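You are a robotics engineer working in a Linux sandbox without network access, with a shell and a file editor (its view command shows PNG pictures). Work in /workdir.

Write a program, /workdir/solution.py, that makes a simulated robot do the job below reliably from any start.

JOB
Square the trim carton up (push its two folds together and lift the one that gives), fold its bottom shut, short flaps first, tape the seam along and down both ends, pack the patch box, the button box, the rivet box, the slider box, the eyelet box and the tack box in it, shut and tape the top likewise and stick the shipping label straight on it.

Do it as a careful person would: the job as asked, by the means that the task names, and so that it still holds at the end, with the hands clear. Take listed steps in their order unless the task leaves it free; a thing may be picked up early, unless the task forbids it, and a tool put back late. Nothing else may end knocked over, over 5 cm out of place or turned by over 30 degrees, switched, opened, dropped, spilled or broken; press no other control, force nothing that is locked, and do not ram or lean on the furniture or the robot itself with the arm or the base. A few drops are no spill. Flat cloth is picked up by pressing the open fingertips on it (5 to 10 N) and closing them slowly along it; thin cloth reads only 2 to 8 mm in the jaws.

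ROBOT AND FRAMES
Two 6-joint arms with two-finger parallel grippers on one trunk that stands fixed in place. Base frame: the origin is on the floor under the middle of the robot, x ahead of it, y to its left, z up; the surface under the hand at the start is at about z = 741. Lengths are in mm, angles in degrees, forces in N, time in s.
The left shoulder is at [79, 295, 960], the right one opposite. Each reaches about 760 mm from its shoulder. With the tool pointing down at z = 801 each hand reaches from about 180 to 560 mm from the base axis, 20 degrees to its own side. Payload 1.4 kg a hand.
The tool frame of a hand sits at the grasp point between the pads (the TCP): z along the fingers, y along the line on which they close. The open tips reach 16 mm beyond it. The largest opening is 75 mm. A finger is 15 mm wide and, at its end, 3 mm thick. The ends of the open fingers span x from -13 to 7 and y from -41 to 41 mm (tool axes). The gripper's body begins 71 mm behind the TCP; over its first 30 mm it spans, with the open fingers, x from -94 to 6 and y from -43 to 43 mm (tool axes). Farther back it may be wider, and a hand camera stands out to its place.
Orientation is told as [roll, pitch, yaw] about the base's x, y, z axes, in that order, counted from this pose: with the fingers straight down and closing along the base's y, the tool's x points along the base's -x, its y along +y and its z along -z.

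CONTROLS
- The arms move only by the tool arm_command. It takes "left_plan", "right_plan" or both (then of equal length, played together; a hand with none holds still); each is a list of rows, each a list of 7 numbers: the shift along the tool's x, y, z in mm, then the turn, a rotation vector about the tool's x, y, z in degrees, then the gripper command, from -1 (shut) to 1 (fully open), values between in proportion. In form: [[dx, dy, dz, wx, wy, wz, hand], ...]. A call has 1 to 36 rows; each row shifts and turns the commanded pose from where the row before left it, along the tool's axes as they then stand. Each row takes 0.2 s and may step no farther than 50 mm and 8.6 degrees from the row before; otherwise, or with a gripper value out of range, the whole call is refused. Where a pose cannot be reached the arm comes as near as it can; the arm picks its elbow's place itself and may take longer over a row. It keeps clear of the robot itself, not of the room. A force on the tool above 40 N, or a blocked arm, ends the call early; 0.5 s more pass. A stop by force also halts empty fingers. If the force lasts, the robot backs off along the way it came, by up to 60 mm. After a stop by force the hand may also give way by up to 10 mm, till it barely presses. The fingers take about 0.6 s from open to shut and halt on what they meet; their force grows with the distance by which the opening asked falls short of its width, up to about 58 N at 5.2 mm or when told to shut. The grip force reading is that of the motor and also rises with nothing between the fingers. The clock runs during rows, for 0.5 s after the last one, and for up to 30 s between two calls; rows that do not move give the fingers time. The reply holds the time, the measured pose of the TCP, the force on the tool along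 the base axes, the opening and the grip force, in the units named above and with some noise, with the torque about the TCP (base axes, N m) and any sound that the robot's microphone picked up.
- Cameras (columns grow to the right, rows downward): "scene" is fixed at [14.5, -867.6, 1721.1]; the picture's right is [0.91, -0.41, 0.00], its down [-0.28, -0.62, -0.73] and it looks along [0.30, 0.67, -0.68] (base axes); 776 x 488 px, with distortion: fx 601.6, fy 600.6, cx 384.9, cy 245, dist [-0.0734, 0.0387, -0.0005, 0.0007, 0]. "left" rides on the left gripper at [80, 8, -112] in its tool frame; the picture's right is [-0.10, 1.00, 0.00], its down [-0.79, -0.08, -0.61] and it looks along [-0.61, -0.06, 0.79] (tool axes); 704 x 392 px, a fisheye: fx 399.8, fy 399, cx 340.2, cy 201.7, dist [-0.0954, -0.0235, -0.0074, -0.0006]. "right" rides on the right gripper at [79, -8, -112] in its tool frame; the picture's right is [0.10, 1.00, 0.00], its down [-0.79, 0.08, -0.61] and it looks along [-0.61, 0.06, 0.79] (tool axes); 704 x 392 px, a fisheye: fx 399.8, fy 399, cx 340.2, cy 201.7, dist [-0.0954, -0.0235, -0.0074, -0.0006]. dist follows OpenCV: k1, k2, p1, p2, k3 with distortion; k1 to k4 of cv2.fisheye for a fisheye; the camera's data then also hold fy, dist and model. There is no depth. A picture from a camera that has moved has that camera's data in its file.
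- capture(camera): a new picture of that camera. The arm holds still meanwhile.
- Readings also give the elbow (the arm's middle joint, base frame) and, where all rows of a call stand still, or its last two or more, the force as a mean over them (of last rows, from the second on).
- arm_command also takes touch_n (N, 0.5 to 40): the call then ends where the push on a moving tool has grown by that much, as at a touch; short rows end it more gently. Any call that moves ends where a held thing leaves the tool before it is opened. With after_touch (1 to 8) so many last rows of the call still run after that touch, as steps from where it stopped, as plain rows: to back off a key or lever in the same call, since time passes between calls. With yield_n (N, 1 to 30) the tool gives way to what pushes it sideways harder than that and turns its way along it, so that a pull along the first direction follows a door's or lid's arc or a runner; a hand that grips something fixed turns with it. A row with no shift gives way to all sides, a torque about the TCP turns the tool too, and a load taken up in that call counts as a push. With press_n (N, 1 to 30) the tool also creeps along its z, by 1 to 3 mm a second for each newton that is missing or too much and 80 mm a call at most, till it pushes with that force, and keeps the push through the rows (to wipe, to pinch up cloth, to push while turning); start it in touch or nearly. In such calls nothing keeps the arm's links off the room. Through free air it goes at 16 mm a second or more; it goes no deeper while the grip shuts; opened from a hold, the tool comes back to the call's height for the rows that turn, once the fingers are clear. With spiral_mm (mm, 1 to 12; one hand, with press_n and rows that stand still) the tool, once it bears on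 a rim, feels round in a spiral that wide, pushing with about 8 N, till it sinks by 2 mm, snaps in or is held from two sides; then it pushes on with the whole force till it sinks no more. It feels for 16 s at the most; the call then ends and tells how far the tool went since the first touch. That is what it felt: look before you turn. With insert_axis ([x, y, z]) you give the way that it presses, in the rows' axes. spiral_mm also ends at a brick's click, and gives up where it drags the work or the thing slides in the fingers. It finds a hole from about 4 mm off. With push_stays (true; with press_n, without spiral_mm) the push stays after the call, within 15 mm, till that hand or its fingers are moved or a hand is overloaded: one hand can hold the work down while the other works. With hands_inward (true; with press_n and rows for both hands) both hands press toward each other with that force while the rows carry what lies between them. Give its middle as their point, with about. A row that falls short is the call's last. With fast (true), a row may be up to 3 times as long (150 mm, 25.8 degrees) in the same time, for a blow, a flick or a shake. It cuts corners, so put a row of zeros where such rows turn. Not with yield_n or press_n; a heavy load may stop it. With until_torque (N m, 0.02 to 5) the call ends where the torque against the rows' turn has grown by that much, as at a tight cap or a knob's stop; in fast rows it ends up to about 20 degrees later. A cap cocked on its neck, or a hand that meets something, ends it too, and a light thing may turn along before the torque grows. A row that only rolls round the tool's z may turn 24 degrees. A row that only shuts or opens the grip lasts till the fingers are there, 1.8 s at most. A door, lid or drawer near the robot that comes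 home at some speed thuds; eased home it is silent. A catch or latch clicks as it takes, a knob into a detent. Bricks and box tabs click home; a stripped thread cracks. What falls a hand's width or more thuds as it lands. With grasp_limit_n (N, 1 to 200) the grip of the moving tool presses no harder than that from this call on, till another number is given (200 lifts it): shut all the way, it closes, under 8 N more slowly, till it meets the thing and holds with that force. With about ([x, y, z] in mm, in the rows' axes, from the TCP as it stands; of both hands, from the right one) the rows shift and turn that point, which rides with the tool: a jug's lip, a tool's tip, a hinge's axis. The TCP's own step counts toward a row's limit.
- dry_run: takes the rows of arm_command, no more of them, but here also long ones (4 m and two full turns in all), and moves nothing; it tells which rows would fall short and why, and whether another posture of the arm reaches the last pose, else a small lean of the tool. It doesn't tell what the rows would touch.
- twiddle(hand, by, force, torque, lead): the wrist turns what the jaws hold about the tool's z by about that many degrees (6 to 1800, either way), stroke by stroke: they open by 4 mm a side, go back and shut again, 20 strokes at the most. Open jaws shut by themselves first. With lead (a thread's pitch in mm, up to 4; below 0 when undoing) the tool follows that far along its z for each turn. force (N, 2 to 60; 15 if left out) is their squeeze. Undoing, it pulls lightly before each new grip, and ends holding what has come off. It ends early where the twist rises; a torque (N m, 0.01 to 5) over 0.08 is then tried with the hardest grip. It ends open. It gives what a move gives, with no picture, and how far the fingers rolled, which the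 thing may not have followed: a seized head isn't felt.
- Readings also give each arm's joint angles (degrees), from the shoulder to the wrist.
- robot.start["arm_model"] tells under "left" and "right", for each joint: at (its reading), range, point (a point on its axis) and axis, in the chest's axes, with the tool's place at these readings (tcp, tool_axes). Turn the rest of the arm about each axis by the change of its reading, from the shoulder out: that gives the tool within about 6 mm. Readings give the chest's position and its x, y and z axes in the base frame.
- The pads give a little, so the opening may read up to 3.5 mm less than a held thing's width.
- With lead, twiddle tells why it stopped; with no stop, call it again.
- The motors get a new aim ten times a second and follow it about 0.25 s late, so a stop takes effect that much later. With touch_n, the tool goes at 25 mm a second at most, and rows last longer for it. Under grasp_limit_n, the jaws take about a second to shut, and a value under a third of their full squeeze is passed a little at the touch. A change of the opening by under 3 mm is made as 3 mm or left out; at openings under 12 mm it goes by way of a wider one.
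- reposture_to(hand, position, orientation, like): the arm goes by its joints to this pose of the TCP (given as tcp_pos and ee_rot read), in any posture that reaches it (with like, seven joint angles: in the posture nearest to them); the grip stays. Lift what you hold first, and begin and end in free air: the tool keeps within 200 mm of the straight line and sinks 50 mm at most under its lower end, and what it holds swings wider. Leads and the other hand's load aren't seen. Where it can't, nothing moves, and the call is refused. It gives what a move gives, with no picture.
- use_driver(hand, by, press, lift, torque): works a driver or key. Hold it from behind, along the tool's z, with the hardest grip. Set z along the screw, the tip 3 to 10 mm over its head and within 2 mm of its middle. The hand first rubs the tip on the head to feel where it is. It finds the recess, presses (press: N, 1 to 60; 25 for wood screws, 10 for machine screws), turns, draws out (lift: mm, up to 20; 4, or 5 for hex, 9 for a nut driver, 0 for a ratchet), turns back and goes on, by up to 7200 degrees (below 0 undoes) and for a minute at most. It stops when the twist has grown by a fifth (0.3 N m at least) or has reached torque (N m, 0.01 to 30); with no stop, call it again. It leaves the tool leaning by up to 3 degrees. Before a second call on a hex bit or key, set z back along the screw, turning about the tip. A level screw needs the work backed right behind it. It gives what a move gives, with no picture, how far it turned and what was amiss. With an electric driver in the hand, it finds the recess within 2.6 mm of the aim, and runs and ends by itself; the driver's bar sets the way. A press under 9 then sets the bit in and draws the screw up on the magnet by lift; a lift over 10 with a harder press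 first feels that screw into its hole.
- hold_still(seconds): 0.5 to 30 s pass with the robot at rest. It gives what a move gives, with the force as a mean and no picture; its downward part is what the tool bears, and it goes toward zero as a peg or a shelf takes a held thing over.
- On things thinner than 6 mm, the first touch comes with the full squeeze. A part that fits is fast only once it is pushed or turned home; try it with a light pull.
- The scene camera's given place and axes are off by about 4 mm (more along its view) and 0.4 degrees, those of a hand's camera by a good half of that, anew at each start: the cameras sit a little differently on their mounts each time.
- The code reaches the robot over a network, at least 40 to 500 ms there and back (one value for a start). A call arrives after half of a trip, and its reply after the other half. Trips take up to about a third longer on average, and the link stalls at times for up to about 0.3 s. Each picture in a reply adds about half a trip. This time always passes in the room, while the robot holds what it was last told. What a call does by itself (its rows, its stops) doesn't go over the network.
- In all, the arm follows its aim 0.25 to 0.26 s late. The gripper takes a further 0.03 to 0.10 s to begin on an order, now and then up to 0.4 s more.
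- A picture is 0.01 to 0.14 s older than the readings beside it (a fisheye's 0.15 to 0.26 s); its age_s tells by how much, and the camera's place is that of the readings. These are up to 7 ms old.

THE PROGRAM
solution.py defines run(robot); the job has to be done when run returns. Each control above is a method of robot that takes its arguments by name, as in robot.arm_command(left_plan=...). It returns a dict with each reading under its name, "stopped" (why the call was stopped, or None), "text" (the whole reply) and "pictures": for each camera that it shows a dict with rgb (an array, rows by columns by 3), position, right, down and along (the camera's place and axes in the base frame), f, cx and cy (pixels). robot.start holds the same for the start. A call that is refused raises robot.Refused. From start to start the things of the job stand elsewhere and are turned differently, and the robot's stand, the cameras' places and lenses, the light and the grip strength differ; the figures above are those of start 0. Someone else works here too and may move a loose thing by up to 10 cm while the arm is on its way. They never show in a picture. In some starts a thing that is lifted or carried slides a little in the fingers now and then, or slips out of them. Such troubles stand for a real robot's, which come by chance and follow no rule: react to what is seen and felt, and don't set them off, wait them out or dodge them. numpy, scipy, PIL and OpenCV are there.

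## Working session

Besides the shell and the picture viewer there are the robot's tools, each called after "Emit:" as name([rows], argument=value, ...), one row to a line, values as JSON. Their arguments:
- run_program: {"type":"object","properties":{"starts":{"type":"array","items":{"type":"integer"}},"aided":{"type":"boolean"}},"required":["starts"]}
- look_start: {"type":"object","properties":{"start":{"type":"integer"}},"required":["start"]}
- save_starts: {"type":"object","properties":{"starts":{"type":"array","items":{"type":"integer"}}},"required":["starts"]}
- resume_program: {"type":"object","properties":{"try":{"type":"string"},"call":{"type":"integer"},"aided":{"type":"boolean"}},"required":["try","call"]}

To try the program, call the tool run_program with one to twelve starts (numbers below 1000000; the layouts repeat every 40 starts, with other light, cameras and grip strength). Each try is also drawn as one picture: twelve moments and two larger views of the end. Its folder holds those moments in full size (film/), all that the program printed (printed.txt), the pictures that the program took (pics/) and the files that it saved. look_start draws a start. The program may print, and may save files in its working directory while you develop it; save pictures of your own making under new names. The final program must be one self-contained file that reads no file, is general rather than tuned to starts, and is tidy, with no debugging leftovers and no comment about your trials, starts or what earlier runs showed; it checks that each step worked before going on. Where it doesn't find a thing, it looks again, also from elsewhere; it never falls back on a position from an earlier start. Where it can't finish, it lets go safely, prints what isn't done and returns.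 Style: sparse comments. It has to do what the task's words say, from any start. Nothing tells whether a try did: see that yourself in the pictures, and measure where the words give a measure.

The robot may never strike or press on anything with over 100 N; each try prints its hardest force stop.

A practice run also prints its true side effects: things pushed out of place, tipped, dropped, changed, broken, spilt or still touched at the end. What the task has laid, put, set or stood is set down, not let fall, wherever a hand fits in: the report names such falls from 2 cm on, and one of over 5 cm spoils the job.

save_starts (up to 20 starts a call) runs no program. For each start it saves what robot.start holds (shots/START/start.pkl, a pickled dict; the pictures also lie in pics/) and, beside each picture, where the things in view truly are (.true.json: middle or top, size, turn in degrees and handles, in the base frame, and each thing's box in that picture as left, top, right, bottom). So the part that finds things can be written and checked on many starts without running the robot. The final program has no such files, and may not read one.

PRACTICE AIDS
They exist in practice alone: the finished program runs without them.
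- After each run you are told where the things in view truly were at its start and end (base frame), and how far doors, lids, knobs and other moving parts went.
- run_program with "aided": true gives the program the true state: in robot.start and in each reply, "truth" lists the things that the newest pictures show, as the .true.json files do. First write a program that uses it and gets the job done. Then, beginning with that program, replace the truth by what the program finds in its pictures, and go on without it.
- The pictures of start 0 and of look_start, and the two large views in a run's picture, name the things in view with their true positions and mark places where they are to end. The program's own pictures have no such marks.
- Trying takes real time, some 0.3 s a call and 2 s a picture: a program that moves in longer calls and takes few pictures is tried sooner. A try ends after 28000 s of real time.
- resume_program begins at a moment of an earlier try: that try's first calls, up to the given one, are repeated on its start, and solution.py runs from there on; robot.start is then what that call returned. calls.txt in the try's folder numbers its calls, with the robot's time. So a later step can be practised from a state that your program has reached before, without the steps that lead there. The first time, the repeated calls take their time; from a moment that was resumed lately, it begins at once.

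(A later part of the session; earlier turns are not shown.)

```bash
cd /workdir && cat devlib.py mk.py allmock.sh report.sh last.sh lastpic.sh dev2.py tmp/env.py; nproc; free -g
```

```text
# ======== dev only
import json, pickle, base64, traceback, time as _time
np.set_printoptions(suppress=True, linewidth=200, precision=1)
_LOG = open("log.txt", "w")
_print = print
def print(*a):
    _print(*a, file=_LOG, flush=True)
def I(v):
    return ",".join("%d" % round(x) for x in np.ravel(v))
KNOWN = ("taken","stopped","text","pictures","truth","time_s","chest position","chest axes")
REC = None
def freeze(job):
    a = job.arms
    d = {k: (type(v).__name__, dict(vars(v))) if type(v).__name__ in ("Carton", "Table") else ("", v) for k, v in vars(job).items() if k != "arms"}
    return base64.b64encode(pickle.dumps((d, a.error, a.weight, a.load, a.room, a.slack))).decode()
def thaw(job, text):
    a = job.arms; fixed = {k: a.room[k] for k in ("fixed", "table")}
    d, a.error, a.weight, a.load, a.room, a.slack = pickle.loads(base64.b64decode(text)); a.room.update(fixed)
    for k, (cls, v) in d.items():
        if cls: o = object.__new__(globals()[cls]); o.__dict__.update(v); v = o
        setattr(job, k, v)
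class Rec:
    def __init__(self, r):
        global REC; REC = self
        self._r, self.n, self.job = r, RESUME["n"] if RESUME else 0, None
        self.start, self.Refused = r.start, r.Refused
        self.mock = hasattr(type(r), "mock"); self.heard = []
        self.f = open("state.txt", "w"); self.cur = {t["name"]: t for t in r.start.get("truth", [])}; self.truth = dict(self.cur)
        if RESUME: self.start.update({k: v for k, v in RESUME["last"].items() if k not in r.start})
        self.start.setdefault("arm_model", MODEL); self.start.setdefault("chest position", [0, 0, 960])
    def write(self, out={}, stopped=(), step=None):
        a = self.job.arms
        cmd = {s: [a.sent[s][0].tolist(), a.sent[s][1].tolist()] for s in SIDES}
        for s in stopped: cmd[s] = [out[s + "_tcp_pos"], rpy(*out[s + "_ee_rot"]).tolist()]
        last = {k: v for k, v in {**a.last, **out}.items() if k.startswith(SIDES) or k == "time_s"}
        if not self.mock: self.f.write(json.dumps({"n": self.n, "step": step, "cmd": cmd, "grip": a.grip, "last": last, "job": freeze(self.job)}) + "\n"); self.f.flush()
    def __getattr__(self, name):
        def call(**kw):
            out = getattr(self._r, name)(**kw); self.n += 1
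            if name == "capture": self.cur = {t["name"]: t for t in out.get("truth", [])}; self.truth.update(self.cur)
            if out.get("stopped"): print("  STOP #%d" % self.n, out["stopped"][:150])
            for k in out:
                if k not in KNOWN and not k.startswith(SIDES) and out[k] != "rip": print("  KEY #%d" % self.n, k, str(out[k])[:200])
            self.write(out, [s for s in SIDES if out.get("stopped") and s + "_plan" in kw])
            return out
        return call
def mkjob(robot):
    r = Rec(robot); job = r.job = Job(r); a = job.arms
    if r.mock: robot.a, robot.rec = a, r
    if RESUME:
        a.sent = {s: (np.array(v[0]), np.array(v[1])) for s, v in RESUME["cmd"].items()}; a.grip = RESUME["grip"]
        if "job" in RESUME: thaw(job, RESUME["job"])
        else: a.error, a.weight, a.load, _ = pickle.loads(base64.b64decode(RESUME["mem"]))["_arms"]
        a.correct(a.error)
    return job
def play(job, first, last=99):
    for k, (what, step) in enumerate(steps(job)):
        if first <= k <= last:
            t = _time.time(); step(); REC.write(step=k)
            print("== %d %s: call %d, t=%.0f (real %.0f)" % (k, what, REC.n, job.arms.last["time_s"], _time.time() - t))
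_picture = Arms.picture
def picture(self, camera):
    cam = _picture(self, camera); cam.truth, cam.n = dict(REC.cur), REC.n; return cam
Arms.picture = picture
def keep(kind, views, *args):
    if REC.mock: return
    vs = [{**vars(v), "rgb": cv2.imencode(".png", v.rgb)[1]} for v in views]
    args = [("Carton", vars(x)) if isinstance(x, Carton) else x for x in args]
    pickle.dump((kind, [{k: x for k, x in v.items() if k in ("rgb","p","R","f","c","k","fish","h","w","side","joints","mount","robot","truth","n")} for v in vs], args), open("see_%03d_%s.pkl" % (REC.n, kind), "wb"))
def seen(views):
    return {n: t for v in views for n, t in v.truth.items()}
def note(text, job=None, *frame, roller=None, cams=()):
    if job and not REC.mock:
        a = job.arms; C = job.carton
        if frame:
            pivot, right = frame
            for s in SIDES: P = a.point(s, TIP) - pivot; F = a.force(s, TIP); text += " | %s u%d h%d F %d,%d" % (s[0], P @ right, P[2], F @ right, F[2])
        if roller is not None:
            text += " at %s F %s w %.1f" % (I((a.point("right", roller) - C.top()) @ C.R), I(a.force("right", roller) @ C.R), a.width("right"))
        for c in cams: keep("note", [a.picture(c)], text, C, job.gun_held)
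        if SPY and not cams: a.picture("scene")
        if cams or SPY:
            K = true_carton(REC.cur, C); text += "  >" + (show(K) if K else "?")
            if text.startswith("packed"): text += "".join("\n     %s %s %s" % (n, I((V(*t["centre"]) - K.centre) @ K.R), t["tilt"]) for n, t in REC.cur.items() if n in BOXES and n not in job.boxes and K)
    print("#%d" % REC.n, text)
SPY = False
def true_carton(T, like):
    """The true carton, labelled as near as possible to the carton 'like'."""
    names = ("front", "left", "back", "right")
    g = [v["now"] if "back" not in k else 180 - v["now"] for k, v in T.items() if k.endswith("wall") and k.startswith("trim")]
    g = g[0] if g else 90
    d = V(-cos(g), sin(g), 0) * 86.5
    L = {"front": -d, "back": d, "left": V(-121.5, 0, 0), "right": V(121.5, 0, 0)}
    d = V(cos(g), sin(g), 0) * 86.5; L["front"], L["back"] = -d, d
    A, B, W = [], [], []
    for n, t in T.items():
        k = n.split()
        if n == "trim carton": A.append(L["front"]); B.append(t["centre"])
        elif n.startswith("trim carton") and k[-1] == "wall": A.append(L[k[2]]); B.append(t["centre"])
        elif n.startswith("trim carton") and k[-1] == "flap":
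            A.append(L[k[2]] + EZ * (50.5 if k[2] in ("front", "back") else 47) * (1 if k[3] == "top" else -1)); B.append(t["pivot"])
    if len(A) < 3: return None
    A, B = np.array(A, float), np.array(B, float)
    best = None
    for sx in (1, -1):
        A2 = A * V(sx, 1, 1)
        r, e = Rot.align_vectors(B - B.mean(0), A2 - A2.mean(0))
        if best is None or e < best[0] - 1 or (sx == HAND and e < best[0] + 1): best = (e, r.as_matrix(), A2, sx)
    e, R, A2, sx = best
    c = B.mean(0) - R @ A2.mean(0)
    S = max((np.diag(s) for s in ((1, 1, 1), (-1, -1, 1), (1, -1, -1), (-1, 1, -1))), key=lambda S: np.trace(like.R.T @ R @ S))
    g = g if sx == 1 else 180 - g
    out = Carton(c, R @ S, g if S[2, 2] > 0 else 180 - g, like.flaps)
    for i, o in enumerate((-EY, EX, EY, -EX)):
        o = S @ o
        nm = "front" if o[1] < -.5 else "back" if o[1] > .5 else "right" if o[0] * sx > 0 else "left"
        for k, top in ((i, S[2, 2] > 0), (i + 4, S[2, 2] < 0)):
            t = T.get("trim carton %s %s flap" % (nm, "top" if top else "bottom"))
            if t: out.flaps[k] = t["now"]
    out.err = e
    return out
HAND = 1
def show(C):
    return "C %s yaw %.0f up %s sh %.0f fl %s|%s" % (I(C.centre), C.yaw, I(C.R[2] * 100), C.shear, I(C.flaps[:4]), I(C.flaps[4:]))

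def level(C):
    up = np.argmax(np.abs(C.R[2])); axis = np.cross(C.R[:, up] * np.sign(C.R[2, up]), EZ)
    R = from_rotvec(np.degrees(axis)) @ C.R
    return Carton(C.centre, R, C.shear, C.flaps)
LAYOUT = dict(edge=[560,677,569,472,425,655,533,518,504,598,562,554,457,612,497,432,482,500,587,475], foot=[685,660,730,680,660,770,690,690,630,640,700,585,675,745,615,665,640,680,655,655],
  label=[(613,-339),(567,-272),(538,-352),(643,-463),(528,-514),(582,-309),(523,-462),(516,-414),(450,-415),(571,-299),(529,-416),(449,-405),(498,-456),(558,-303),(450,-465),(540,-513),(483,-465),(671,-459),(516,-362),(580,-399)])
class TrueTable:
    def __init__(self, views):
        T = seen(views); keep("survey", views)
        k = int(np.argmin(np.linalg.norm(V(*LAYOUT["label"]) - T["shipping label"]["centre"][:2], axis=1)))
        self.edge = LAYOUT["edge"][k] - 12
        self.leaflet = [block((LAYOUT["foot"][k] + 100 + 28 * i, self.edge - 590, TABLE + 40 + 80 * i), (100, 220, 40)) for i in range(3)]
    def holds(self, P): return bool(P[:, 1].max() < self.edge and P[:, 0].min() > 235 and P[:, 1].min() > self.edge - 1330)
def true_fit_carton(views, guess):
    keep("carton", views, guess)
    C = guess if REC.mock else true_carton(seen(views), guess)
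    if C is None: print("   carton not seen"); return guess
    if not REC.mock: print("   #%d" % REC.n, show(C), " off", I(C.centre - guess.centre), "%.0f" % (C.yaw - guess.yaw))
    return level(C)
def true_find_flat_carton(views):
    T = seen(views); t = T.get("trim carton") or {"centre": [415, -97, 743], "yaw": -113}; R = lying(t["yaw"] + 90)
    C = Carton((0, 0, 0), R, 2).rested(V(*t["centre"]) - R[:, 0] * SHORT, R)
    return C if REC.mock else level(true_carton(T, C))
def true_find_label(views):
    t = seen(views)["shipping label"]; return V(*t["centre"]), rz(wrap(t["yaw"] + 90, 180) + 180)
def true_find_gun(views, guess=None):
    T = seen(views); t = T.get("red tape gun")
    if t is None and guess: print("   gun not seen"); return guess
    if t is None: t = {"yaw": -5, "handles": [[T["shipping label"]["centre"][0] * 0.6 + 70, max(-670, T["shipping label"]["centre"][1] - 200), 769]]}
    G = rz(t["yaw"]); out = V(*t["handles"][0]) + G @ V(65, 0, 0), G
    if not REC.mock: print("   gun", I(out[0]), t["yaw"], t.get("tilt"), guess and I(out[0] - guess[0]))
    return out
def true_fit_gun(views, guess):
    keep("gun", views, guess); return guess if REC.mock else true_find_gun(views, guess)
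def true_find_box(views, name):
    t = seen(views)[name]; return box_at(name, *t["centre"][:2], t["yaw"])
def true_fit_box(views, name, guess):
    keep("box", views, name, guess); t = seen(views).get(name)
    if REC.mock or not t: return guess
    yaw = heading(guess[1][:, 0]); out = box_at(name, *t["centre"][:2], yaw + wrap(t["yaw"] - yaw, 180))
    print("   %s off %s %.0f tilt %s" % (name, I(out[0] - guess[0]), wrap(t["yaw"] - yaw, 180), t["tilt"])); return out
if STUBS:
    Table = TrueTable; Table.__name__ = "Table"
    for _n in "fit_carton find_flat_carton find_label find_gun fit_gun find_box fit_box".split(): globals()[_n] = globals()["true_" + _n]
MODEL = {'left': {'at': [14.68, 11.43, 0.0, 97.04, 71.39, 90.0, 14.83], 'range': [[-148.0, 173.0], [-88.0, 118.0], [0.0, 0.0], [2.0, 175.0], [-88.0, 88.0], [2.0, 178.0], [-118.0, 118.0]], 'point': [[60.0, 300.0, -40.9], [79.3, 294.9, 0.0], [79.3, 294.9, 0.0], [130.0, 281.6, 258.8], [373.1, 217.9, 238.0], [411.5, 207.9, 164.1], [373.4, 217.9, 128.7]], 'axis': [[0.0, 0.0, -1.0], [0.2535, 0.9673, 0.0], [0.0, 0.0, 0.0], [0.2535, 0.9673, 0.0], [0.2535, 0.9673, 0.0], [0.9673, -0.2535, 0.0024], [-0.0023, 0.0007, 1.0]], 'slides': [False, False, False, False, False, False, False], 'tcp': [329.7, 217.7, -2.4], 'tool_axes': [[-1.0, -0.0025, -0.0023], [-0.0025, 1.0, -0.0007], [0.0023, -0.0007, -1.0]]}, 'right': {'at': [44.82, 18.21, 0.0, 88.3, 73.09, 90.15, 44.75], 'range': [[-148.0, 173.0], [-88.0, 118.0], [0.0, 0.0], [2.0, 175.0], [-88.0, 88.0], [2.0, 178.0], [-118.0, 118.0]], 'point': [[60.0, -300.0, -40.9], [74.2, -285.9, 0.0], [74.2, -285.9, 0.0], [132.7, -227.7, 250.8], [311.4, -50.2, 238.7], [339.8, -22.0, 165.0], [312.0, -49.7, 129.4]], 'axis': [[0.0, 0.0, 1.0], [-0.7049, 0.7093, 0.0], [0.0, 0.0, 0.0], [-0.7049, 0.7093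, 0.0], [-0.7049, 0.7093, 0.0], [-0.7093, -0.7049, -0.0071], [0.0069, 0.0031, -1.0]], 'slides': [False, False, False, False, False, False, False], 'tcp': [268.9, -49.3, -1.9], 'tool_axes': [[-1.0, -0.0012, -0.0069], [-0.0012, 1.0, 0.0031], [0.0069, 0.0031, -1.0]]}}
CAL = {7: {'left': [-0.17, -0.04, -0.04, 3.93, -2.53, 6.23, 18.86, 10.68, -0.77, -0.96, -2.91, -1.42, -0.02, -0.05, 0.01], 'right': [0.37, -0.13, 0.49, -2.89, 1.5, 2.14, -4.93, 2.52, 8.0, 0.22, -0.99, -1.1, -0.01, 0.21, 0.02]}, 0: {'left': [0.39, -0.18, 0.08, 1.65, 0.78, -1.22, 10.36, -0.88, 0.05, 1.8, 1.4, 0.62, 0.08, -0.03, -0.0], 'right': [-0.25, -0.31, 0.45, 2.87, -0.54, -3.35, 16.4, 1.17, 1.84, 3.49, -2.03, -3.09, 0.21, -0.13, 0.01]}, 3: {'left': [0.01, -0.2, 0.03, 1.8, -0.18, 1.53, 10.63, 1.57, 1.6, -0.51, -1.45, 3.03, 0.01, 0.17, 0.01], 'right': [0.01, 0.33, 0.35, 0.39, -0.08, 1.91, 8.74, -2.2, 8.93, 1.74, 0.23, -3.52, 0.07, 0.12, -0.01]}, 12: {'left': [-0.34, -0.18, -0.38, -5.17, -1.56, -2.31, -21.37, 1.66, 3.42, -0.27, 0.84, -2.52, 0.08, 0.22, -0.02], 'right': [0.46, -0.71, 1.07, 4.68, 1.31, 0.37, 25.62, 2.5, 4.3, -1.1, 0.17, 1.53, 0.07, -0.43, -0.0]}}
"""mk.py test.py [try call]: builds solution.py and runs it on the mock."""
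import sys, json, os, glob, traceback, time
R = None
if len(sys.argv) > 2:
    d = glob.glob("/workdir/runs/%s*" % sys.argv[2])[0]
    key = ("step", int(sys.argv[3][1:])) if sys.argv[3][0] == "s" else ("n", int(sys.argv[3]))
    R = [x for x in map(json.loads, open(d + "/state.txt")) if x.get(key[0]) == key[1]][-1]
    R.pop("truth", None); print("resume", d.split("/")[-1], R["n"]); os.environ.setdefault("S", str(int(d.split("start")[-1]) % 20))
src = "".join(open(f).read() for f in sorted(glob.glob("/workdir/src/*.py"))) + "\nRESUME = %r\nSTUBS = %r\n" % (R, not os.environ.get("SEE")) + open("devlib.py").read() + open(sys.argv[1]).read()
if not os.environ.get("DRY"): open("solution.py", "w").write(src)
if os.environ.get("NOMOCK"): compile(src, "s", "exec"); sys.exit()
os.makedirs("tmp/mock%s" % os.environ.get("S", ""), exist_ok=True); os.chdir("tmp/mock%s" % os.environ.get("S", ""))
open("built.py", "w").write(src)
M = {}
exec(compile(src, os.getcwd() + "/built.py", "exec"), M)
M["fit_errors"] = lambda kin, views: {s: M["np"].zeros(15) for s in M["SIDES"]}
if os.environ.get("SEE"): exec("Table = TrueTable\nfor _n in 'fit_carton find_flat_carton find_label find_gun fit_gun find_box fit_box'.split(): globals()[_n] = globals()['true_' + _n]", M)
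ZONE = []
_bend = M["Arms"].bend
def bend(self, s, pose, force, point):
    out = _bend(self, s, pose, force, point); q = self.solve(s, *out[:2])
    if q is None or self.kin[s].margin(q) < 1.1: M["print"]("! #%d %s bent to a limit" % (M["REC"].n + 1, s))
    return pose
M["Arms"].bend = bend
import numpy as np, pickle
class Mock:
    mock = True
    class Refused(Exception): pass
    def __init__(s):
        d = pickle.load(open("/workdir/shots/%s/start.pkl" % os.environ.get("S", "7"), "rb"))
        s.start = d; s.t = 0
        s.kin = {h: M["Kin"](d["arm_model"][h], np.array(d["chest position"])) for h in M["SIDES"]}
        if R: d.update(R["last"])
        s.P = {h: (np.array(d[h + "_tcp_pos"], float), M["rpy"](*d[h + "_ee_rot"])) for h in M["SIDES"]}
        if R and R["cmd"]: s.P = {h: tuple(map(np.array, v)) for h, v in R["cmd"].items()}
        s.q = {h: s.kin[h].ik(*s.P[h], np.array(d[h + "_joint angles"])[M["Kin"].J])[0] for h in M["SIDES"]}
        s.m = dict(s.q)
        s.w = {h: d[h + "_grip_width"] for h in M["SIDES"]}
        d.update(s.reply())
    def reply(s):
        d = {"stopped": None, "time_s": s.t, "text": ""}
        for h in M["SIDES"]:
            p, Rm = s.kin[h].chain(s.m[h])[:2]
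            d.update({h + "_tcp_pos": p.tolist(), h + "_ee_rot": M["to_rpy"](Rm).tolist(), h + "_force": [0,0,0], h + "_finger_force": 0, h + "_torque": [0,0,0], h + "_grip_width": s.w[h], h + "_joint angles": np.insert(s.q[h], 2, 0).tolist()})
        return d
    def arm_command(s, left_plan=None, right_plan=None, **kw):
        plans = {h: r for h, r in (("left", left_plan), ("right", right_plan)) if r}
        low = {}; a = s.a
        def note(k, v, lim):
            if v < lim: low[k] = min(low.get(k, 99), round(v))
        for i in range(len(left_plan or right_plan)):
            for h, rows in plans.items():
                r = rows[i]
                assert np.linalg.norm(r[:3]) <= 50 and np.linalg.norm(r[3:6]) <= 8.6, r
                p, Rm = s.P[h]
                s.P[h] = p + Rm @ r[:3], Rm @ M["from_rotvec"](r[3:6]); s.w[h] = round(37.5 * (r[6] + 1))
                s.q[h] = s.kin[h].ik(*s.P[h], s.q[h])[0]
                s.m[h] = np.clip(s.m[h], s.q[h] - M["SLACK"], s.q[h] + M["SLACK"])
                note(h[0] + ":joint", s.kin[h].margin(s.q[h]), 5)
            B = {h: a.spheres(h, a.true(h, s.m[h]) + a.droop(h, s.q[h])) for h in M["SIDES"]}
            def lab(h, k):
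                n = len(B[h][0]); nl = len(a.load[h]); nf = n - 15 - nl - 17
                return "finger" if k < nf else "body" if k < nf + 12 else "wrist" if k < nf + 14 else "cam" if k < nf + 17 else "load" if k < n - 15 else "arm"
            for h in plans:
                P, r = B[h]
                ZONE.extend((s.rec.n, *x[:2], t) for x, t in zip(P[:-2], r) if x[2] - t < 790)
                for g, boxes in a.room.items():
                    for j, (c, Rb, half) in enumerate(boxes):
                        d = np.linalg.norm(np.maximum(np.abs((P[:-2] - c) @ Rb) - half, 0), axis=1) - r[:-2]
                        for k in np.where(d < 8)[0]:
                            if (lab(h, k) not in ("finger", "load") or g != "carton" or d[k] < -9 and lab(h, k) == "load") and (lab(h, k), g) not in (("load", "table"), ("finger", "table")): note("%s:%s-%s%d" % (h[0], lab(h, k), g, j), d[k], 8)
                note(h[0] + ":self", (M["cdist"](P[:-13], P[-6:]) - r[:-13, None] - r[-6:]).min(), 15)
            d = M["cdist"](B["left"][0], B["right"][0]) - B["left"][1][:, None] - B["right"][1]
            i, j = np.unravel_index(d.argmin(), d.shape); note(lab("left", i) + "/" + lab("right", j), d.min(), 20)
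        if low: M["print"]("!", "#%d" % (s.rec.n + 1), " ".join("%s=%d" % kv for kv in low.items()))
        s.t += 0.2 * len(left_plan or right_plan) + 0.8
        return s.reply()
    def hold_still(s, seconds): return s.reply()
    def capture(s, camera): return {"pictures": s.start["pictures"], "truth": [t for c in ("scene", "left", "right") for t in json.load(open("/workdir/shots/%s/pics/000_%s.true.json" % (os.environ.get("S", "7"), c)))["things"]]}
t0 = time.time()
try:
    m = Mock(); M["run"](m); print("mock ok, %.0f s (cpu %.0f)" % (m.t, time.time() - t0))
except Exception:
    print("after call", m.rec.n, "".join(l for l in traceback.format_exc().splitlines(True)[-19:] if "^^" not in l and "~~" not in l).replace(os.getcwd(), ""))
np.save("zone.npy", np.array(ZONE))
print("".join(l for l in open("log.txt") if l.startswith(("!", "==")) or os.environ.get("V")))
#!/bin/bash
# allmock.sh "starts"
for s in $1; do echo $s; done | xargs -P 2 -I{} sh -c 'V=1 DRY=1 S={} OMP_NUM_THREADS=1 OPENBLAS_NUM_THREADS=1 python3 mk.py t1.py > tmp/mock_{}.txt 2>&1'
#!/bin/bash
for s in $1; do f=tmp/mock_$s.txt; echo "-- $s: $(grep -E 'mock ok|Failed|Error' $f | tail -1) $(grep -E ', in [a-z_]+$' $f | sed 's/.*in //' | tail -n +4 | tr '\n' '>') sh$(grep -c ' shift ' $f) $(grep 'flat carton' $f | sed 's/.*to //') $(grep clamp $f | sed 's/.*\(\[.*\]\).*/\1/' | tr -d '.\n')"; grep '^!' $f | grep -v -E "${3:-zzz}" | head -${2:-3} | cut -c1-120; done
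#!/bin/bash
d=$(ls -d /workdir/runs/* | tail -1); echo $d; cat $d/log.txt; cp $d/film.png /workdir/tmp/film.png
#!/bin/bash
d=$(ls -d /workdir/runs/* | tail -1); cat $d/log.txt; n=$(basename $d | cut -d_ -f1); python3 /workdir/vw.py $n "$@"
import json,pickle,glob,sys
exec("".join(open(f).read() for f in sorted(glob.glob("/workdir/src/*.py"))))
np.set_printoptions(suppress=True,precision=1,linewidth=200)
def load(f):
    f=f[:-4] if f.endswith('.png') else f
    d=json.load(open(f+'.json')); d['rgb']=cv2.imread(f+'.png')[:,:,::-1].copy(); return Cam(d)
def start(s): return pickle.load(open(f'/workdir/shots/{s}/start.pkl','rb'))
def truth(s):
    T={}
    for c in ['scene','left','right']:
        for t in json.load(open(f'/workdir/shots/{s}/pics/000_{c}.true.json'))['things']: T[t['name']]=t
    return T
def save(f,ims,cols=None):
    if not isinstance(ims,list): ims=[ims]
    cols=cols or len(ims)
    ims=[np.dstack([i]*3) if i.ndim==2 else i for i in ims]
    h=max(i.shape[0] for i in ims); w=max(i.shape[1] for i in ims)
    ims=[np.pad(i,((0,h-i.shape[0]+2),(0,w-i.shape[1]+2),(0,0))) for i in ims]
    while len(ims)%cols: ims.append(ims[0]*0)
    cv2.imwrite(f,np.vstack([np.hstack(ims[k:k+cols]) for k in range(0,len(ims),cols)])[:,:,::-1])
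class _R: pass
def arms(s=7):
    r=_R(); r.start=start(s); return Arms(r)
def I(v): return ",".join("%d" % round(x) for x in np.ravel(v))
import sys,os
os.chdir('/workdir/tmp')
src="".join(open(f).read() for f in sorted(__import__('glob').glob("/workdir/src/*.py")))+"\nRESUME=None\nSTUBS=True\n"+open('/workdir/devlib.py').read()
exec(src); print=_print
import glob
class _R:
    mock=True; Refused=Exception
def truth(s):
    return {t['name']:t for c in ('scene','left','right') for t in json.load(open(f'/workdir/shots/{s}/pics/000_{c}.true.json'))['things']}
def world(s):
    r=_R(); r.start=pickle.load(open(f'/workdir/shots/{s}/start.pkl','rb')); job=Job(Rec(r)); v=_R(); v.truth=truth(s); views=[v]
    job.table=Table(views); job.expect(find_flat_carton(views)); job.label,job.gun=find_label(views),find_gun(views)
    job.boxes={n:find_box(views,n) for n in BOXES}; job.aside=float(np.clip(0.35*(job.label[0][1]+400),-10,45))
    job.arms.room.update(feeder=[feeder_block(job.label)],gun=gun_blocks(*job.gun),leaflet=job.table.leaflet); job.mind_boxes(); return job
def save(f,ims,cols=None):
    if not isinstance(ims,list): ims=[ims]
    cols=cols or len(ims)
    ims=[np.dstack([i]*3) if i.ndim==2 else i for i in ims]
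    h=max(i.shape[0] for i in ims); w=max(i.shape[1] for i in ims)
    ims=[np.pad(i,((0,h-i.shape[0]+2),(0,w-i.shape[1]+2),(0,0))) for i in ims]
    while len(ims)%cols: ims.append(ims[0]*0)
    cv2.imwrite(f,np.vstack([np.hstack(ims[k:k+cols]) for k in range(0,len(ims),cols)])[:,:,::-1])
2
               total        used        free      shared  buff/cache   available
Mem:               3           0           3           0           0           3
Swap:              0           0           0
```

```bash
cd /workdir && cat > t1.py <<'E'
def run(robot):
    global SPY
    SPY = True
    play(mkjob(robot), 0, 3)
E
S=0 python3 mk.py t1.py
```

```text
mock ok, 232 s (cpu 6)
== 0 look the table over: call 30, t=43 (real 1)
== 1 make room for the carton: call 94, t=151 (real 3)
== 2 square the carton up: call 121, t=196 (real 1)
== 3 stand it bottom up: call 135, t=232 (real 1)
```

Emit:
run_program(starts=[0,3], aided=true)

```text
start 0: the program ran to its end; ended at 246 s after 158 calls; force stops 0; side effects: none; picture: runs/056_start0/film.png
truly, at the start (base frame, mm): trim carton middle [466.0, -51.0, 743.0], turned -84.0 degrees; patch box middle [420.0, 376.0, 758.0], turned -73.0 degrees; trim carton inside top [422.0, -55.0, 829.0], turned -84.0 degrees; button box middle [430.0, 225.0, 757.0], turned -72.0 degrees; rivet box middle [296.0, 271.0, 755.0], turned 54.0 degrees; slider box middle [338.0, 183.0, 755.0], turned -52.0 degrees; eyelet box middle [531.0, 209.0, 754.0], turned -103.0 degrees; tack box middle [624.0, 232.0, 754.0], turned -42.0 degrees; shipping label middle [613.0, -339.0, 815.0], turned -113.0 degrees; trim carton left bottom flap middle [373.0, -25.0, 750.0], turned to 0.0 degrees (shut 90.0, open 0.0);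 trim carton front bottom flap middle [373.0, -60.0, 743.0], turned to 0.0 degrees (shut 90.0, open 0.0); trim carton left wall middle [463.0, -16.0, 750.0], turned to 2.0 degrees (shut 90.0, open 0.0); trim carton back bottom flap middle [391.0, -229.0, 753.0], turned to 0.0 degrees (shut 90.0, open 0.0); trim carton right bottom flap middle [398.0, -264.0, 746.0], turned to -0.0 degrees (shut 90.0, open 0.0); trim carton back wall middle [484.0, -219.0, 753.0], turned to 178.0 degrees (shut 90.0, open 0.0); trim carton left top flap middle [552.0, -6.0, 750.0], turned to 0.0 degrees (shut 90.0, open 0.0)
truly, at the end (base frame, mm): trim carton middle [289.0, -1.0, 877.0], turned -91.0 degrees; patch box middle [420.0, 376.0, 758.0], turned -73.0 degrees; trim carton inside top [375.0, -1.0, 922.0], turned -91.0 degrees; button box middle [291.0, 503.0, 757.0], turned 121.0 degrees; rivet box middle [396.0, 481.0, 755.0], turned 120.0 degrees; slider box middle [512.0, 319.0, 755.0], turned -90.0 degrees; eyelet box middle [349.0, 300.0, 754.0], turned 60.0 degrees; tack box middle [624.0, 232.0, 754.0], turned -42.0 degrees; shipping label middle [613.0, -339.0, 815.0], turned -113.0 degrees; trim carton right bottom flap middle [374.0, -123.0, 967.0], turned to 0.0 degrees (shut 90.0, open 0.0); trim carton left bottom flap middle [377.0, 121.0, 967.0], turned to 0.0 degrees (shut 90.0, open 0.0); trim carton front bottom flap middle [289.0, -1.0, 971.0], turned to 0.9 degrees (shut 90.0, open 0.0); trim carton left wall middle [377.0, 121.0, 877.0], turned to 90.1 degrees (shut 90.0, open 0.0); trim carton right wall middle [374.0, -123.0, 877.0], turned to 90.1 degrees (shut 90.0, open 0.0); trim carton back bottom flap middle [462.0, -1.0, 971.0], turned to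 0.0 degrees (shut 90.0, open 0.0); trim carton left top flap middle [377.0, 121.0, 788.0], turned to 0.0 degrees (shut 90.0, open 0.0)
truly, parts that move: trim carton left bottom flap turns from 90 (shut) to 0 (open) degrees: 0 at the start, 0 to 0 on the way, 0 at the end; trim carton front bottom flap turns from 90 (shut) to 0 (open) degrees: 0 at the start, 0 to 0.9 on the way, 0.9 at the end; trim carton left wall turns from 90 (shut) to 0 (open) degrees: 2 at the start, 2 to 135 on the way, 90.1 at the end; trim carton back bottom flap turns from 90 (shut) to 0 (open) degrees: 0 at the start, 0 to 0 on the way, 0 at the end; trim carton right bottom flap turns from 90 (shut) to 0 (open) degrees: -0 at the start, -0 to -0 on the way, 0 at the end; trim carton back wall turns from 90 (shut) to 0 (open) degrees: 178 at the start, 45 to 178 on the way, 89.9 at the end; trim carton left top flap turns from 90 (shut) to 0 (open) degrees: 0 at the start, 0 to 0 on the way, 0 at the end; trim carton right wall turns from 90 (shut) to 0 (open) degrees: 2 at the start, 2 to 135 on the way, 90.1 at the end

start 3: the program crashed; ended at 257 s after 137 calls; force stops 0; side effects: none; picture: runs/056_start3/film.png
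truly, at the start (base frame, mm): trim carton middle [462.0, -82.0, 743.0], turned -87.0 degrees; patch box middle [710.0, 221.0, 758.0], turned -60.0 degrees; trim carton inside top [417.0, -84.0, 829.0], turned -87.0 degrees; button box middle [416.0, 364.0, 757.0], turned 39.0 degrees; rivet box middle [369.0, 121.0, 755.0], turned -10.0 degrees; slider box middle [369.0, 206.0, 755.0], turned -163.0 degrees; eyelet box middle [551.0, 203.0, 754.0], turned 8.0 degrees; tack box middle [584.0, 285.0, 754.0], turned -96.0 degrees; shipping label middle [643.0, -463.0, 815.0], turned -63.0 degrees; trim carton front bottom flap middle [368.0, -87.0, 743.0], turned to 0.0 degrees (shut 90.0, open 0.0); trim carton left bottom flap middle [370.0, -52.0, 750.0], turned to 0.0 degrees (shut 90.0, open 0.0); trim carton back bottom flap middle [377.0, -257.0, 753.0], turned to 0.0 degrees (shut 90.0, open 0.0); trim carton left wall middle [460.0, -47.0, 750.0], turned to 2.0 degrees (shut 90.0, open 0.0); trim carton back wall middle [471.0, -252.0, 753.0], turned to 178.0 degrees (shut 90.0, open 0.0); trim carton left top flap middle [550.0, -42.0, 750.0], turned to 0.0 degrees (shut 90.0, open 0.0); trim carton front top flap middle [556.0, -77.0, 743.0], turned to 0.0 degrees (shut 90.0, open 0.0)
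truly, at the end (base frame, mm): trim carton middle [410.0, 41.0, 743.0], turned -84.0 degrees; patch box middle [710.0, 221.0, 758.0], turned -60.0 degrees; trim carton inside top [366.0, 37.0, 829.0], turned -84.0 degrees; button box middle [416.0, 364.0, 757.0], turned 39.0 degrees; rivet box middle [411.0, 251.0, 755.0], turned -80.0 degrees; slider box middle [331.0, 421.0, 755.0], turned 150.0 degrees; eyelet box middle [511.0, 401.0, 754.0], turned 75.0 degrees; tack box middle [584.0, 285.0, 754.0], turned -96.0 degrees; shipping label middle [643.0, -463.0, 815.0], turned -63.0 degrees; trim carton left wall middle [402.0, 129.0, 824.0], turned to 66.7 degrees (shut 90.0, open 0.0); trim carton left bottom flap middle [312.0, 120.0, 824.0], turned to 0.0 degrees (shut 90.0, open 0.0); trim carton left top flap middle [491.0, 138.0, 824.0], turned to 0.0 degrees (shut 90.0, open 0.0); trim carton front bottom flap middle [317.0, 32.0, 743.0], turned to 0.5 degrees (shut 90.0, open 0.0); trim carton front top flap middle [504.0, 50.0, 743.0], turned to 0.1 degrees (shut 90.0, open 0.0); trim carton back bottom flap middle [323.0, -34.0, 903.0], turned to 0.1 degrees (shut 90.0, open 0.0); trim carton back wall middle [417.0, -25.0, 903.0], turned to 113.3 degrees (shut 90.0, open 0.0)
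truly, parts that move: trim carton front bottom flap turns from 90 (shut) to 0 (open) degrees: 0 at the start, 0 to 0.5 on the way, 0.5 at the end; trim carton left bottom flap turns from 90 (shut) to 0 (open) degrees: 0 at the start, 0 to 0 on the way, 0 at the end; trim carton back bottom flap turns from 90 (shut) to 0 (open) degrees: 0 at the start, 0 to 0.1 on the way, 0.1 at the end; trim carton left wall turns from 90 (shut) to 0 (open) degrees: 2 at the start, 2 to 135 on the way, 66.7 at the end; trim carton back wall turns from 90 (shut) to 0 (open) degrees: 178 at the start, 45 to 178 on the way, 113.3 at the end; trim carton left top flap turns from 90 (shut) to 0 (open) degrees: 0 at the start, 0 to 0 on the way, 0 at the end; trim carton front top flap turns from 90 (shut) to 0 (open) degrees: 0 at the start, 0 to 0.2 on the way, 0.1 at the end; trim carton back top flap turns from 90 (shut) to 0 (open) degrees: 0 at the start, 0 to 0.1 on the way, 0.1 at the end
Traceback (most recent call last):
  File "solution.py", line 1465, in run
    play(mkjob(robot), 0, 3)
    ~~~~^^^^^^^^^^^^^^^^^^^^
  File "solution.py", line 1349, in play
    t = _time.time(); step(); REC.write(step=k)
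                      ~~~~^^
  File "solution.py", line 977, in stand_on_its_top
    self.tip_over((382, 0))
    ~~~~~~~~~~~~~^^^^^^^^^^
  File "solution.py", line 973, in tip_over
    self.bring(place, np.round(turn(EY, 90) @ self.carton.R))
    ~~~~~~~~~~^^^^^^^^^^^^^^^^^^^^^^^^^^^^^^^^^^^^^^^^^^^^^^^
  File "solution.py", line 969, in bring
    self.carry(clamp)
    ~~~~~~~~~~^^^^^^^
  File "solution.py", line 956, in carry
    arms.travel(grip=SHUT, **{s: way[0] for s, way in poses([(clamp.start, 35, 0)]).items()})
    ~~~~~~~~~~~^^^^^^^^^^^^^^^^^^^^^^^^^^^^^^^^^^^^^^^^^^^^^^^^^^^^^^^^^^^^^^^^^^^^^^^^^^^^^^
  File "solution.py", line 467, in travel
    self.travel(speed, margin, grips[s], still, **{s: q})
    ~~~~~~~~~~~^^^^^^^^^^^^^^^^^^^^^^^^^^^^^^^^^^^^^^^^^^
  File "solution.py", line 471, in travel
    raise Failed("no free way for the arm")
<run_path>.Failed: no free way for the arm
```

```bash
cd /workdir; cat runs/056_start0/log.txt; echo; cat runs/056_start3/log.txt
```

```text
#30 calibration: 4534 pairs, median miss 0.49 px
   gun 378,-513,769 -6.0 0 None
== 0 look the table over: call 30, t=43 (real 66)
#30 shift rivet box left (1, 1, 0, 0) from [296. 271.] to [390. 480.] room 28
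   rivet box off 0,0,0 0 tilt 0
#40 picked rivet box (1, 1, 0, 0) w 41.6 41.6
   rivet box off 6,1,0 0 tilt 0
#45 shift slider box left (1, 1, 0, 0) from [338. 183.] to [510. 320.] room 26
   slider box off 0,0,0 0 tilt 0
#54 picked slider box (1, 1, 0, 0) w 41.4 41.4
   slider box off 2,-1,0 0 tilt 0
#59 shift button box left (1, 1, 0, 0) from [430. 225.] to [290. 500.] room 36
   button box off 0,0,0 0 tilt 0
#68 picked button box (1, 1, 0, 0) w 44.4 44.4
   button box off 1,3,0 1 tilt 0
#73 shift eyelet box left (1, 1, 0, 0) from [531. 209.] to [350. 300.] room 24
   eyelet box off 0,0,0 0 tilt 0
#82 picked eyelet box (1, 1, 0, 0) w 39.1 39.1
   eyelet box off -1,0,0 0 tilt 0
#87 flat carton from [ 475.2 -135.1  748. ] 6 to [400.  -65.  746.8] 0 room 20
#91 drag 0.1 lag [-0.3 -0.  -0. ] [-0.3  1.5 -0. ]  >C 475,-135,748 yaw 6 up 1,-100,2 sh 2 fl 0,0,0,0|0,0,0,0
#93 drag 0.3 lag [-1.1  0.8 -0. ] [-1.1  3.2 -0. ]  >C 469,-126,748 yaw 7 up 1,-100,2 sh 2 fl 0,0,0,0|0,0,0,0
#95 drag 0.6 lag [-1.5  0.8 -0. ] [-1.9  4.4 -0. ]  >C 454,-108,748 yaw 6 up 1,-100,2 sh 2 fl 0,0,0,0|0,0,0,0
#97 drag 0.8 lag [-1.7  0.5 -0. ] [-2.6  5.  -0. ]  >C 436,-92,748 yaw 5 up 1,-100,2 sh 2 fl 0,0,0,0|0,0,0,0
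#99 drag 0.9 lag [-1.9  0.3 -0. ] [-3.   5.5 -0. ]  >C 423,-82,748 yaw 3 up 1,-100,2 sh 2 fl 0,0,0,0|0,0,0,0
#101 drag 1.0 lag [-2.  -0.1 -0. ] [-3.1  5.5 -0. ]  >C 414,-75,748 yaw 2 up 1,-100,2 sh 2 fl 0,0,0,0|0,0,0,0
#103 drag 1.0 lag [-2.1 -0.2 -0. ] [-3.2  5.4 -0. ]  >C 414,-75,748 yaw 2 up 1,-100,2 sh 2 fl 0,0,0,0|0,0,0,0
   #107 C 408,-73,748 yaw 2 up 0,-100,0 sh 2 fl 0,0,0,0|0,0,0,0  off 8,-8,1 2
== 1 make room for the carton: call 107, t=166 (real 164)
#110 both 0 | l u-267 h1 F 1,-2 | r u195 h0 F 0,-1  >C 408,-73,748 yaw 2 up 1,-100,0 sh 2 fl 0,0,0,0|0,0,0,0
#112 both 3 | l u-265 h-1 F 9,-9 | r u153 h0 F 0,0  >C 407,-60,748 yaw 2 up 1,-100,0 sh 2 fl 0,0,0,0|0,0,0,0
#114 both 6 | l u-259 h-1 F 9,-6 | r u150 h43 F -2,1  >C 405,-56,769 yaw 1 up -10,-99,0 sh 2 fl 0,0,0,0|0,0,0,0
#116 both 9 | l u-259 h0 F 11,-6 | r u151 h49 F -5,1  >C 405,-57,772 yaw 1 up -12,-99,1 sh 2 fl 0,0,0,0|0,0,0,0
#118 both 12 | l u-259 h0 F 13,-6 | r u152 h53 F -8,0  >C 405,-57,774 yaw 1 up -12,-99,1 sh 2 fl 0,0,0,0|0,0,0,0
#120 both 15 | l u-260 h0 F 16,-6 | r u153 h54 F -11,0  >C 404,-57,774 yaw 1 up -13,-99,1 sh 2 fl 0,0,0,0|0,0,0,0
#122 both 18 | l u-254 h0 F 16,-4 | r u142 h63 F -11,0  >C 401,-64,796 yaw 1 up -13,-99,-1 sh 17 fl 0,0,0,0|0,0,0,0
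#124 both 4 | l u-233 h-1 F -2,0 | r u133 h75 F -1,-1  >C 392,-68,821 yaw 2 up -30,-95,-1 sh 10 fl 0,0,0,0|0,0,0,0
#126 both 4 | l u-238 h-1 F 0,-2 | r u122 h107 F -3,-1  >C 392,-42,838 yaw 2 up -35,-94,-1 sh 16 fl 0,0,0,0|0,0,0,0
#128 both 4 | l u-239 h-1 F 0,-2 | r u78 h130 F 0,1  >C 388,-13,848 yaw 1 up -21,-98,-1 sh 55 fl 0,0,0,0|0,0,0,0
#130 both 4 | l u-239 h-1 F 0,-2 | r u35 h153 F 0,0  >C 386,15,856 yaw 1 up -22,-98,-2 sh 74 fl 0,0,0,0|0,0,0,0
#132 both 4 | l u-239 h-1 F 0,-2 | r u-9 h157 F 0,0  >C 382,43,855 yaw -1 up -22,-97,-4 sh 93 fl 0,0,0,0|0,0,0,0
#134 both 4 | l u-238 h-1 F 0,-2 | r u-38 h150 F -1,0  >C 378,62,846 yaw -3 up -21,-98,-4 sh 108 fl 0,0,0,0|0,0,0,0
#136 both 4 | l u-239 h0 F 0,-2 | r u-56 h141 F -2,-1  >C 380,56,820 yaw -2 up 0,-100,0 sh 119 fl 0,0,0,0|0,0,0,0
#139 over | l u-351 h57 F -2,1 | r u-111 h95 F -1,-3  >C 378,107,805 yaw -2 up -1,-100,0 sh 135 fl 0,0,0,0|0,0,0,0
   #144 C 377,42,830 yaw -1 up 0,-100,0 sh 86 fl 0,0,0,0|0,0,0,0  off -28,20,-1 -4
== 2 square the carton up: call 144, t=208 (real 77)
#144 clamp [47. 49.] ((-1, 5), (-1, 5))
   #151 C 429,1,829 yaw 0 up 0,-100,0 sh 84 fl 0,0,0,0|0,0,0,0  off 4,1,-1 0
#151 clamp [ 9. 10.] ((-1, 65), (-1, 65))
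   #158 C 376,-1,877 yaw -1 up 0,0,100 sh 90 fl 0,0,1,0|0,0,0,0  off -6,-1,1 -1
== 3 stand it bottom up: call 158, t=246 (real 49)

#30 calibration: 4913 pairs, median miss 0.47 px
   gun 457,-622,769 -6.0 0 None
== 0 look the table over: call 30, t=57 (real 75)
#30 shift rivet box left (1, 1, 0, 0) from [369. 121.] to [470. 280.] room 28
   rivet box off 0,0,0 0 tilt 0
#38 picked rivet box (1, 1, 0, 0) w 41.5 41.5
   rivet box off 3,0,0 0 tilt 0
#43 shift slider box left (1, -1, 0, 0) from [369. 206.] to [330. 420.] room 28
   slider box off 0,0,0 0 tilt 0
#51 picked slider box (1, -1, 0, 0) w 41.2 41.2
   slider box off 1,1,0 0 tilt 0
#56 shift eyelet box left (0, 1, 0, 0) from [551. 203.] to [510. 400.] room 19
   eyelet box off 0,0,0 0 tilt 0
#65 picked eyelet box (0, 1, 0, 0) w 53.9 53.9
   eyelet box off 1,1,0 0 tilt 0
#70 flat carton from [ 466.2 -166.8  748. ] 3 to [ 400.  -110.   746.8] 0 room 22
#74 drag 0.1 lag [-0.3 -0.2 -0. ] [-0.3  1.2 -0. ]  >C 466,-167,749 yaw 3 up -1,-100,-1 sh 2 fl 0,0,0,0|0,0,0,0
#76 drag 0.3 lag [-1.1  0.6 -0. ] [-1.   3.1 -0. ]  >C 464,-164,749 yaw 4 up -1,-100,-1 sh 2 fl 0,0,0,0|0,0,0,0
#78 drag 0.6 lag [-1.5  0.9 -0. ] [-1.9  4.5 -0. ]  >C 451,-148,749 yaw 5 up -1,-100,-1 sh 2 fl 0,0,0,0|0,0,0,0
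#80 drag 0.8 lag [-1.7  0.5 -0. ] [-2.6  5.1 -0. ]  >C 435,-132,749 yaw 4 up -1,-100,-1 sh 2 fl 0,0,0,0|0,0,0,0
#82 drag 0.9 lag [-1.8  0.1 -0. ] [-3.1  5.7 -0. ]  >C 424,-123,749 yaw 3 up -1,-100,-1 sh 2 fl 0,0,0,0|0,0,0,0
#84 drag 1.0 lag [-1.9 -0.4 -0. ] [-3.5  6.1 -0. ]  >C 417,-118,749 yaw 2 up -1,-100,-1 sh 2 fl 0,0,0,0|0,0,0,0
#86 drag 1.0 lag [-2.  -0.8 -0. ] [-3.8  6.2 -0. ]  >C 416,-118,749 yaw 2 up -1,-100,-1 sh 2 fl 0,0,0,0|0,0,0,0
   #90 C 411,-116,749 yaw 2 up -1,-100,-1 sh 2 fl 0,0,0,0|0,0,0,0  off 11,-6,2 2
== 1 make room for the carton: call 90, t=169 (real 146)
#93 both 0 | l u-266 h-1 F 0,-1 | r u194 h1 F 0,-1  >C 411,-116,749 yaw 2 up -1,-100,-1 sh 2 fl 0,0,0,0|0,0,0,0
#95 both 3 | l u-263 h-1 F 8,-8 | r u162 h1 F -3,-1  >C 411,-107,749 yaw 2 up -1,-100,1 sh 2 fl 0,0,0,0|0,0,0,0
#97 both 6 | l u-260 h-1 F 9,-7 | r u149 h42 F -2,1  >C 407,-99,769 yaw 1 up -10,-99,2 sh 2 fl 0,0,0,0|0,0,0,0
#99 both 9 | l u-261 h-1 F 12,-6 | r u150 h50 F -5,1  >C 407,-98,773 yaw 1 up -12,-99,1 sh 2 fl 0,0,0,0|0,0,0,0
#101 both 12 | l u-262 h-1 F 14,-6 | r u151 h52 F -8,0  >C 407,-98,774 yaw 1 up -13,-99,1 sh 2 fl 0,0,0,0|0,0,0,0
#103 both 15 | l u-263 h-1 F 17,-6 | r u152 h54 F -11,0  >C 407,-98,775 yaw 0 up -13,-99,1 sh 2 fl 0,0,0,0|0,0,0,0
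#105 both 18 | l u-264 h-1 F 20,-6 | r u153 h56 F -14,0  >C 406,-98,776 yaw 0 up -14,-99,1 sh 2 fl 0,0,0,0|0,0,0,0
#107 both 21 | l u-225 h0 F 6,2 | r u104 h89 F -6,-1  >C 392,-119,820 yaw 1 up -34,-94,2 sh 3 fl 0,0,0,0|0,0,0,0
#109 both 4 | l u-241 h-2 F 0,-2 | r u128 h71 F 0,0  >C 397,-125,811 yaw 1 up -30,-95,-1 sh 3 fl 0,0,0,0|0,0,0,0
#111 both 4 | l u-242 h-2 F 1,-2 | r u134 h106 F -5,-3  >C 398,-116,830 yaw 1 up -39,-92,-1 sh 3 fl 0,0,0,0|0,0,0,0
#113 both 4 | l u-243 h-2 F 1,-2 | r u138 h144 F -10,-6  >C 397,-106,847 yaw 1 up -48,-88,-1 sh 3 fl 0,0,0,0|0,0,0,0
#115 both 4 | l u-245 h-2 F 2,-3 | r u45 h158 F -2,-3  >C 392,-60,852 yaw 1 up -17,-98,-3 sh 71 fl 0,0,0,0|0,0,0,0
#117 both 4 | l u-245 h-1 F 2,-3 | r u-3 h156 F 0,0  >C 387,-32,847 yaw -0 up -13,-99,-4 sh 93 fl 0,0,0,0|0,0,0,0
#119 both 4 | l u-245 h-1 F 2,-3 | r u-39 h149 F 0,0  >C 385,-11,840 yaw -2 up -12,-99,-5 sh 108 fl 0,0,0,0|0,0,0,0
#121 both 4 | l u-245 h-1 F 2,-3 | r u-66 h140 F -1,0  >C 385,-9,822 yaw -3 up 1,-100,-1 sh 119 fl 0,0,0,0|0,0,0,0
#124 over | l u-353 h56 F -1,0 | r u-110 h96 F -1,-3  >C 387,34,805 yaw -4 up -1,-100,0 sh 135 fl 0,0,0,0|0,0,0,0
   #129 C 384,-27,830 yaw -3 up 0,-100,0 sh 89 fl 0,0,0,0|0,0,0,0  off -25,23,-1 -5
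== 2 square the carton up: call 129, t=231 (real 106)
#129 clamp [49. 49.] ((-1, 15), (-1, 10))
   #136 C 413,8,823 yaw 6 up 0,-100,0 sh 67 fl 0,0,0,0|0,0,0,0  off -12,8,-7 6
#136 clamp [4. 9.] ((-1, 60), (-1, 65))
```

```bash
cd /workdir && ls -la --time-style=full-iso runs/056_start0/ runs/056_start3 | grep -v see_ | head -40; cat vw.py; ls runs/056_start3/pics | grep png | tail -32 | tr '\n' ' '; tail -12 runs/056_start3/calls.txt | cut -c1-200
```

```text
runs/056_start0/:
total 16788
drwxr-xr-x  4 agent agent    4096 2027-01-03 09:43:29.542891641 +0000 .
drwxr-xr-x 63 agent agent    4096 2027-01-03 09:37:20.954874020 +0000 ..
-rw-r--r--  1 agent agent    3380 1970-01-01 00:00:00.000000000 +0000 calls.txt
drwxr-xr-x  2 agent agent    4096 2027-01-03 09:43:29.486891638 +0000 film
-rw-r--r--  1 agent agent 1584359 1970-01-01 00:00:00.000000000 +0000 film.png
-rw-r--r--  1 agent agent    4005 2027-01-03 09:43:18.547516293 +0000 log.txt
drwxr-xr-x  2 agent agent    4096 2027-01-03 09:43:18.498778180 +0000 pics
-rw-r--r--  1 agent agent       0 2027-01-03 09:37:21.330874038 +0000 printed.txt
-rw-r--r--  1 agent agent   74498 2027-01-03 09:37:20.961415829 +0000 solution.py
-rw-r--r--  1 agent agent 1361443 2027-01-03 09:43:18.547516293 +0000 state.txt

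runs/056_start3:
total 14548
drwxr-xr-x  4 agent agent    4096 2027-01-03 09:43:36.730891985 +0000 .
drwxr-xr-x 63 agent agent    4096 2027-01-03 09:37:20.954874020 +0000 ..
-rw-r--r--  1 agent agent    2907 1970-01-01 00:00:00.000000000 +0000 calls.txt
drwxr-xr-x  2 agent agent    4096 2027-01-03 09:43:36.674891982 +0000 film
-rw-r--r--  1 agent agent 1572628 1970-01-01 00:00:00.000000000 +0000 film.png
-rw-r--r--  1 agent agent    3832 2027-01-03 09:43:12.954890848 +0000 log.txt
drwxr-xr-x  2 agent agent    4096 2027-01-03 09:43:12.769615533 +0000 pics
-rw-r--r--  1 agent agent    1345 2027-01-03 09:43:17.330891057 +0000 printed.txt
-rw-r--r--  1 agent agent   74498 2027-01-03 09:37:20.961415829 +0000 solution.py
-rw-r--r--  1 agent agent 1125922 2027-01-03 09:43:17.290891055 +0000 state.txt
"""vw.py run cols scale [x0,y0,x1,y1 crop for scene] [indices]: montage of the run's pictures"""
import sys,glob,cv2,numpy as np
d=glob.glob('/workdir/runs/%03d_*'%int(sys.argv[1].split(':')[0]))
d=[x for x in d if ':' not in sys.argv[1] or x.endswith('start'+sys.argv[1].split(':')[1])][0]
cols,sc=int(sys.argv[2]),float(sys.argv[3])
fs=sorted(glob.glob(d+'/pics/*.png'),key=lambda f:int(f.split('/')[-1].split('_')[0]))
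crop=eval(sys.argv[4]) if len(sys.argv)>4 else None
if len(sys.argv)>5:
    sel=sys.argv[5]
    fs=[f for f in fs if sel in f] if sel.isalpha() else [fs[i] for i in eval(sel+',')]
ims=[]
for f in fs:
    i=cv2.imread(f); s=sc
    if crop and 'scene' in f: i=i[crop[1]:crop[3],crop[0]:crop[2]]
    elif crop: s=sc*(crop[2]-crop[0])/i.shape[1]
    i=cv2.resize((255*(i/255.)**.75).astype(np.uint8),None,fx=s,fy=s,interpolation=cv2.INTER_CUBIC if s>1 else cv2.INTER_AREA)
    cv2.putText(i,f.split('/')[-1][:-4],(4,14),0,0.45,(0,255,255),1); ims.append(i)
h=max(i.shape[0] for i in ims); w=max(i.shape[1] for i in ims)
ims=[np.pad(i,((0,h-i.shape[0]+2),(0,w-i.shape[1]+2),(0,0))) for i in ims]
while len(ims)%cols: ims.append(ims[0]*0)
cv2.imwrite('/workdir/tmp/m.png',np.vstack([np.hstack(ims[k:k+cols]) for k in range(0,len(ims),cols)]))
074_left.png 077_left.png 091_left.png 096_scene.png 098_scene.png 100_scene.png 102_scene.png 104_scene.png 106_scene.png 108_scene.png 111_left.png 112_right.png 116_scene.png 118_scene.png 120_scene.png 122_scene.png 124_scene.png 126_scene.png 128_scene.png 130_scene.png 132_scene.png 134_scene.png 136_scene.png 138_scene.png 140_scene.png 142_scene.png 144_scene.png 147_scene.png 151_left.png 153_right.png 160_left.png 161_right.png 126 227.4 s arm_command
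127 231.0 s arm_command
128 231.5 s capture
129 232.1 s capture
130 237.2 s arm_command
131 239.8 s arm_command
132 243.4 s arm_command
133 245.7 s arm_command
134 250.2 s arm_command
135 250.8 s capture
136 251.5 s capture
137 257.0 s arm_command
```

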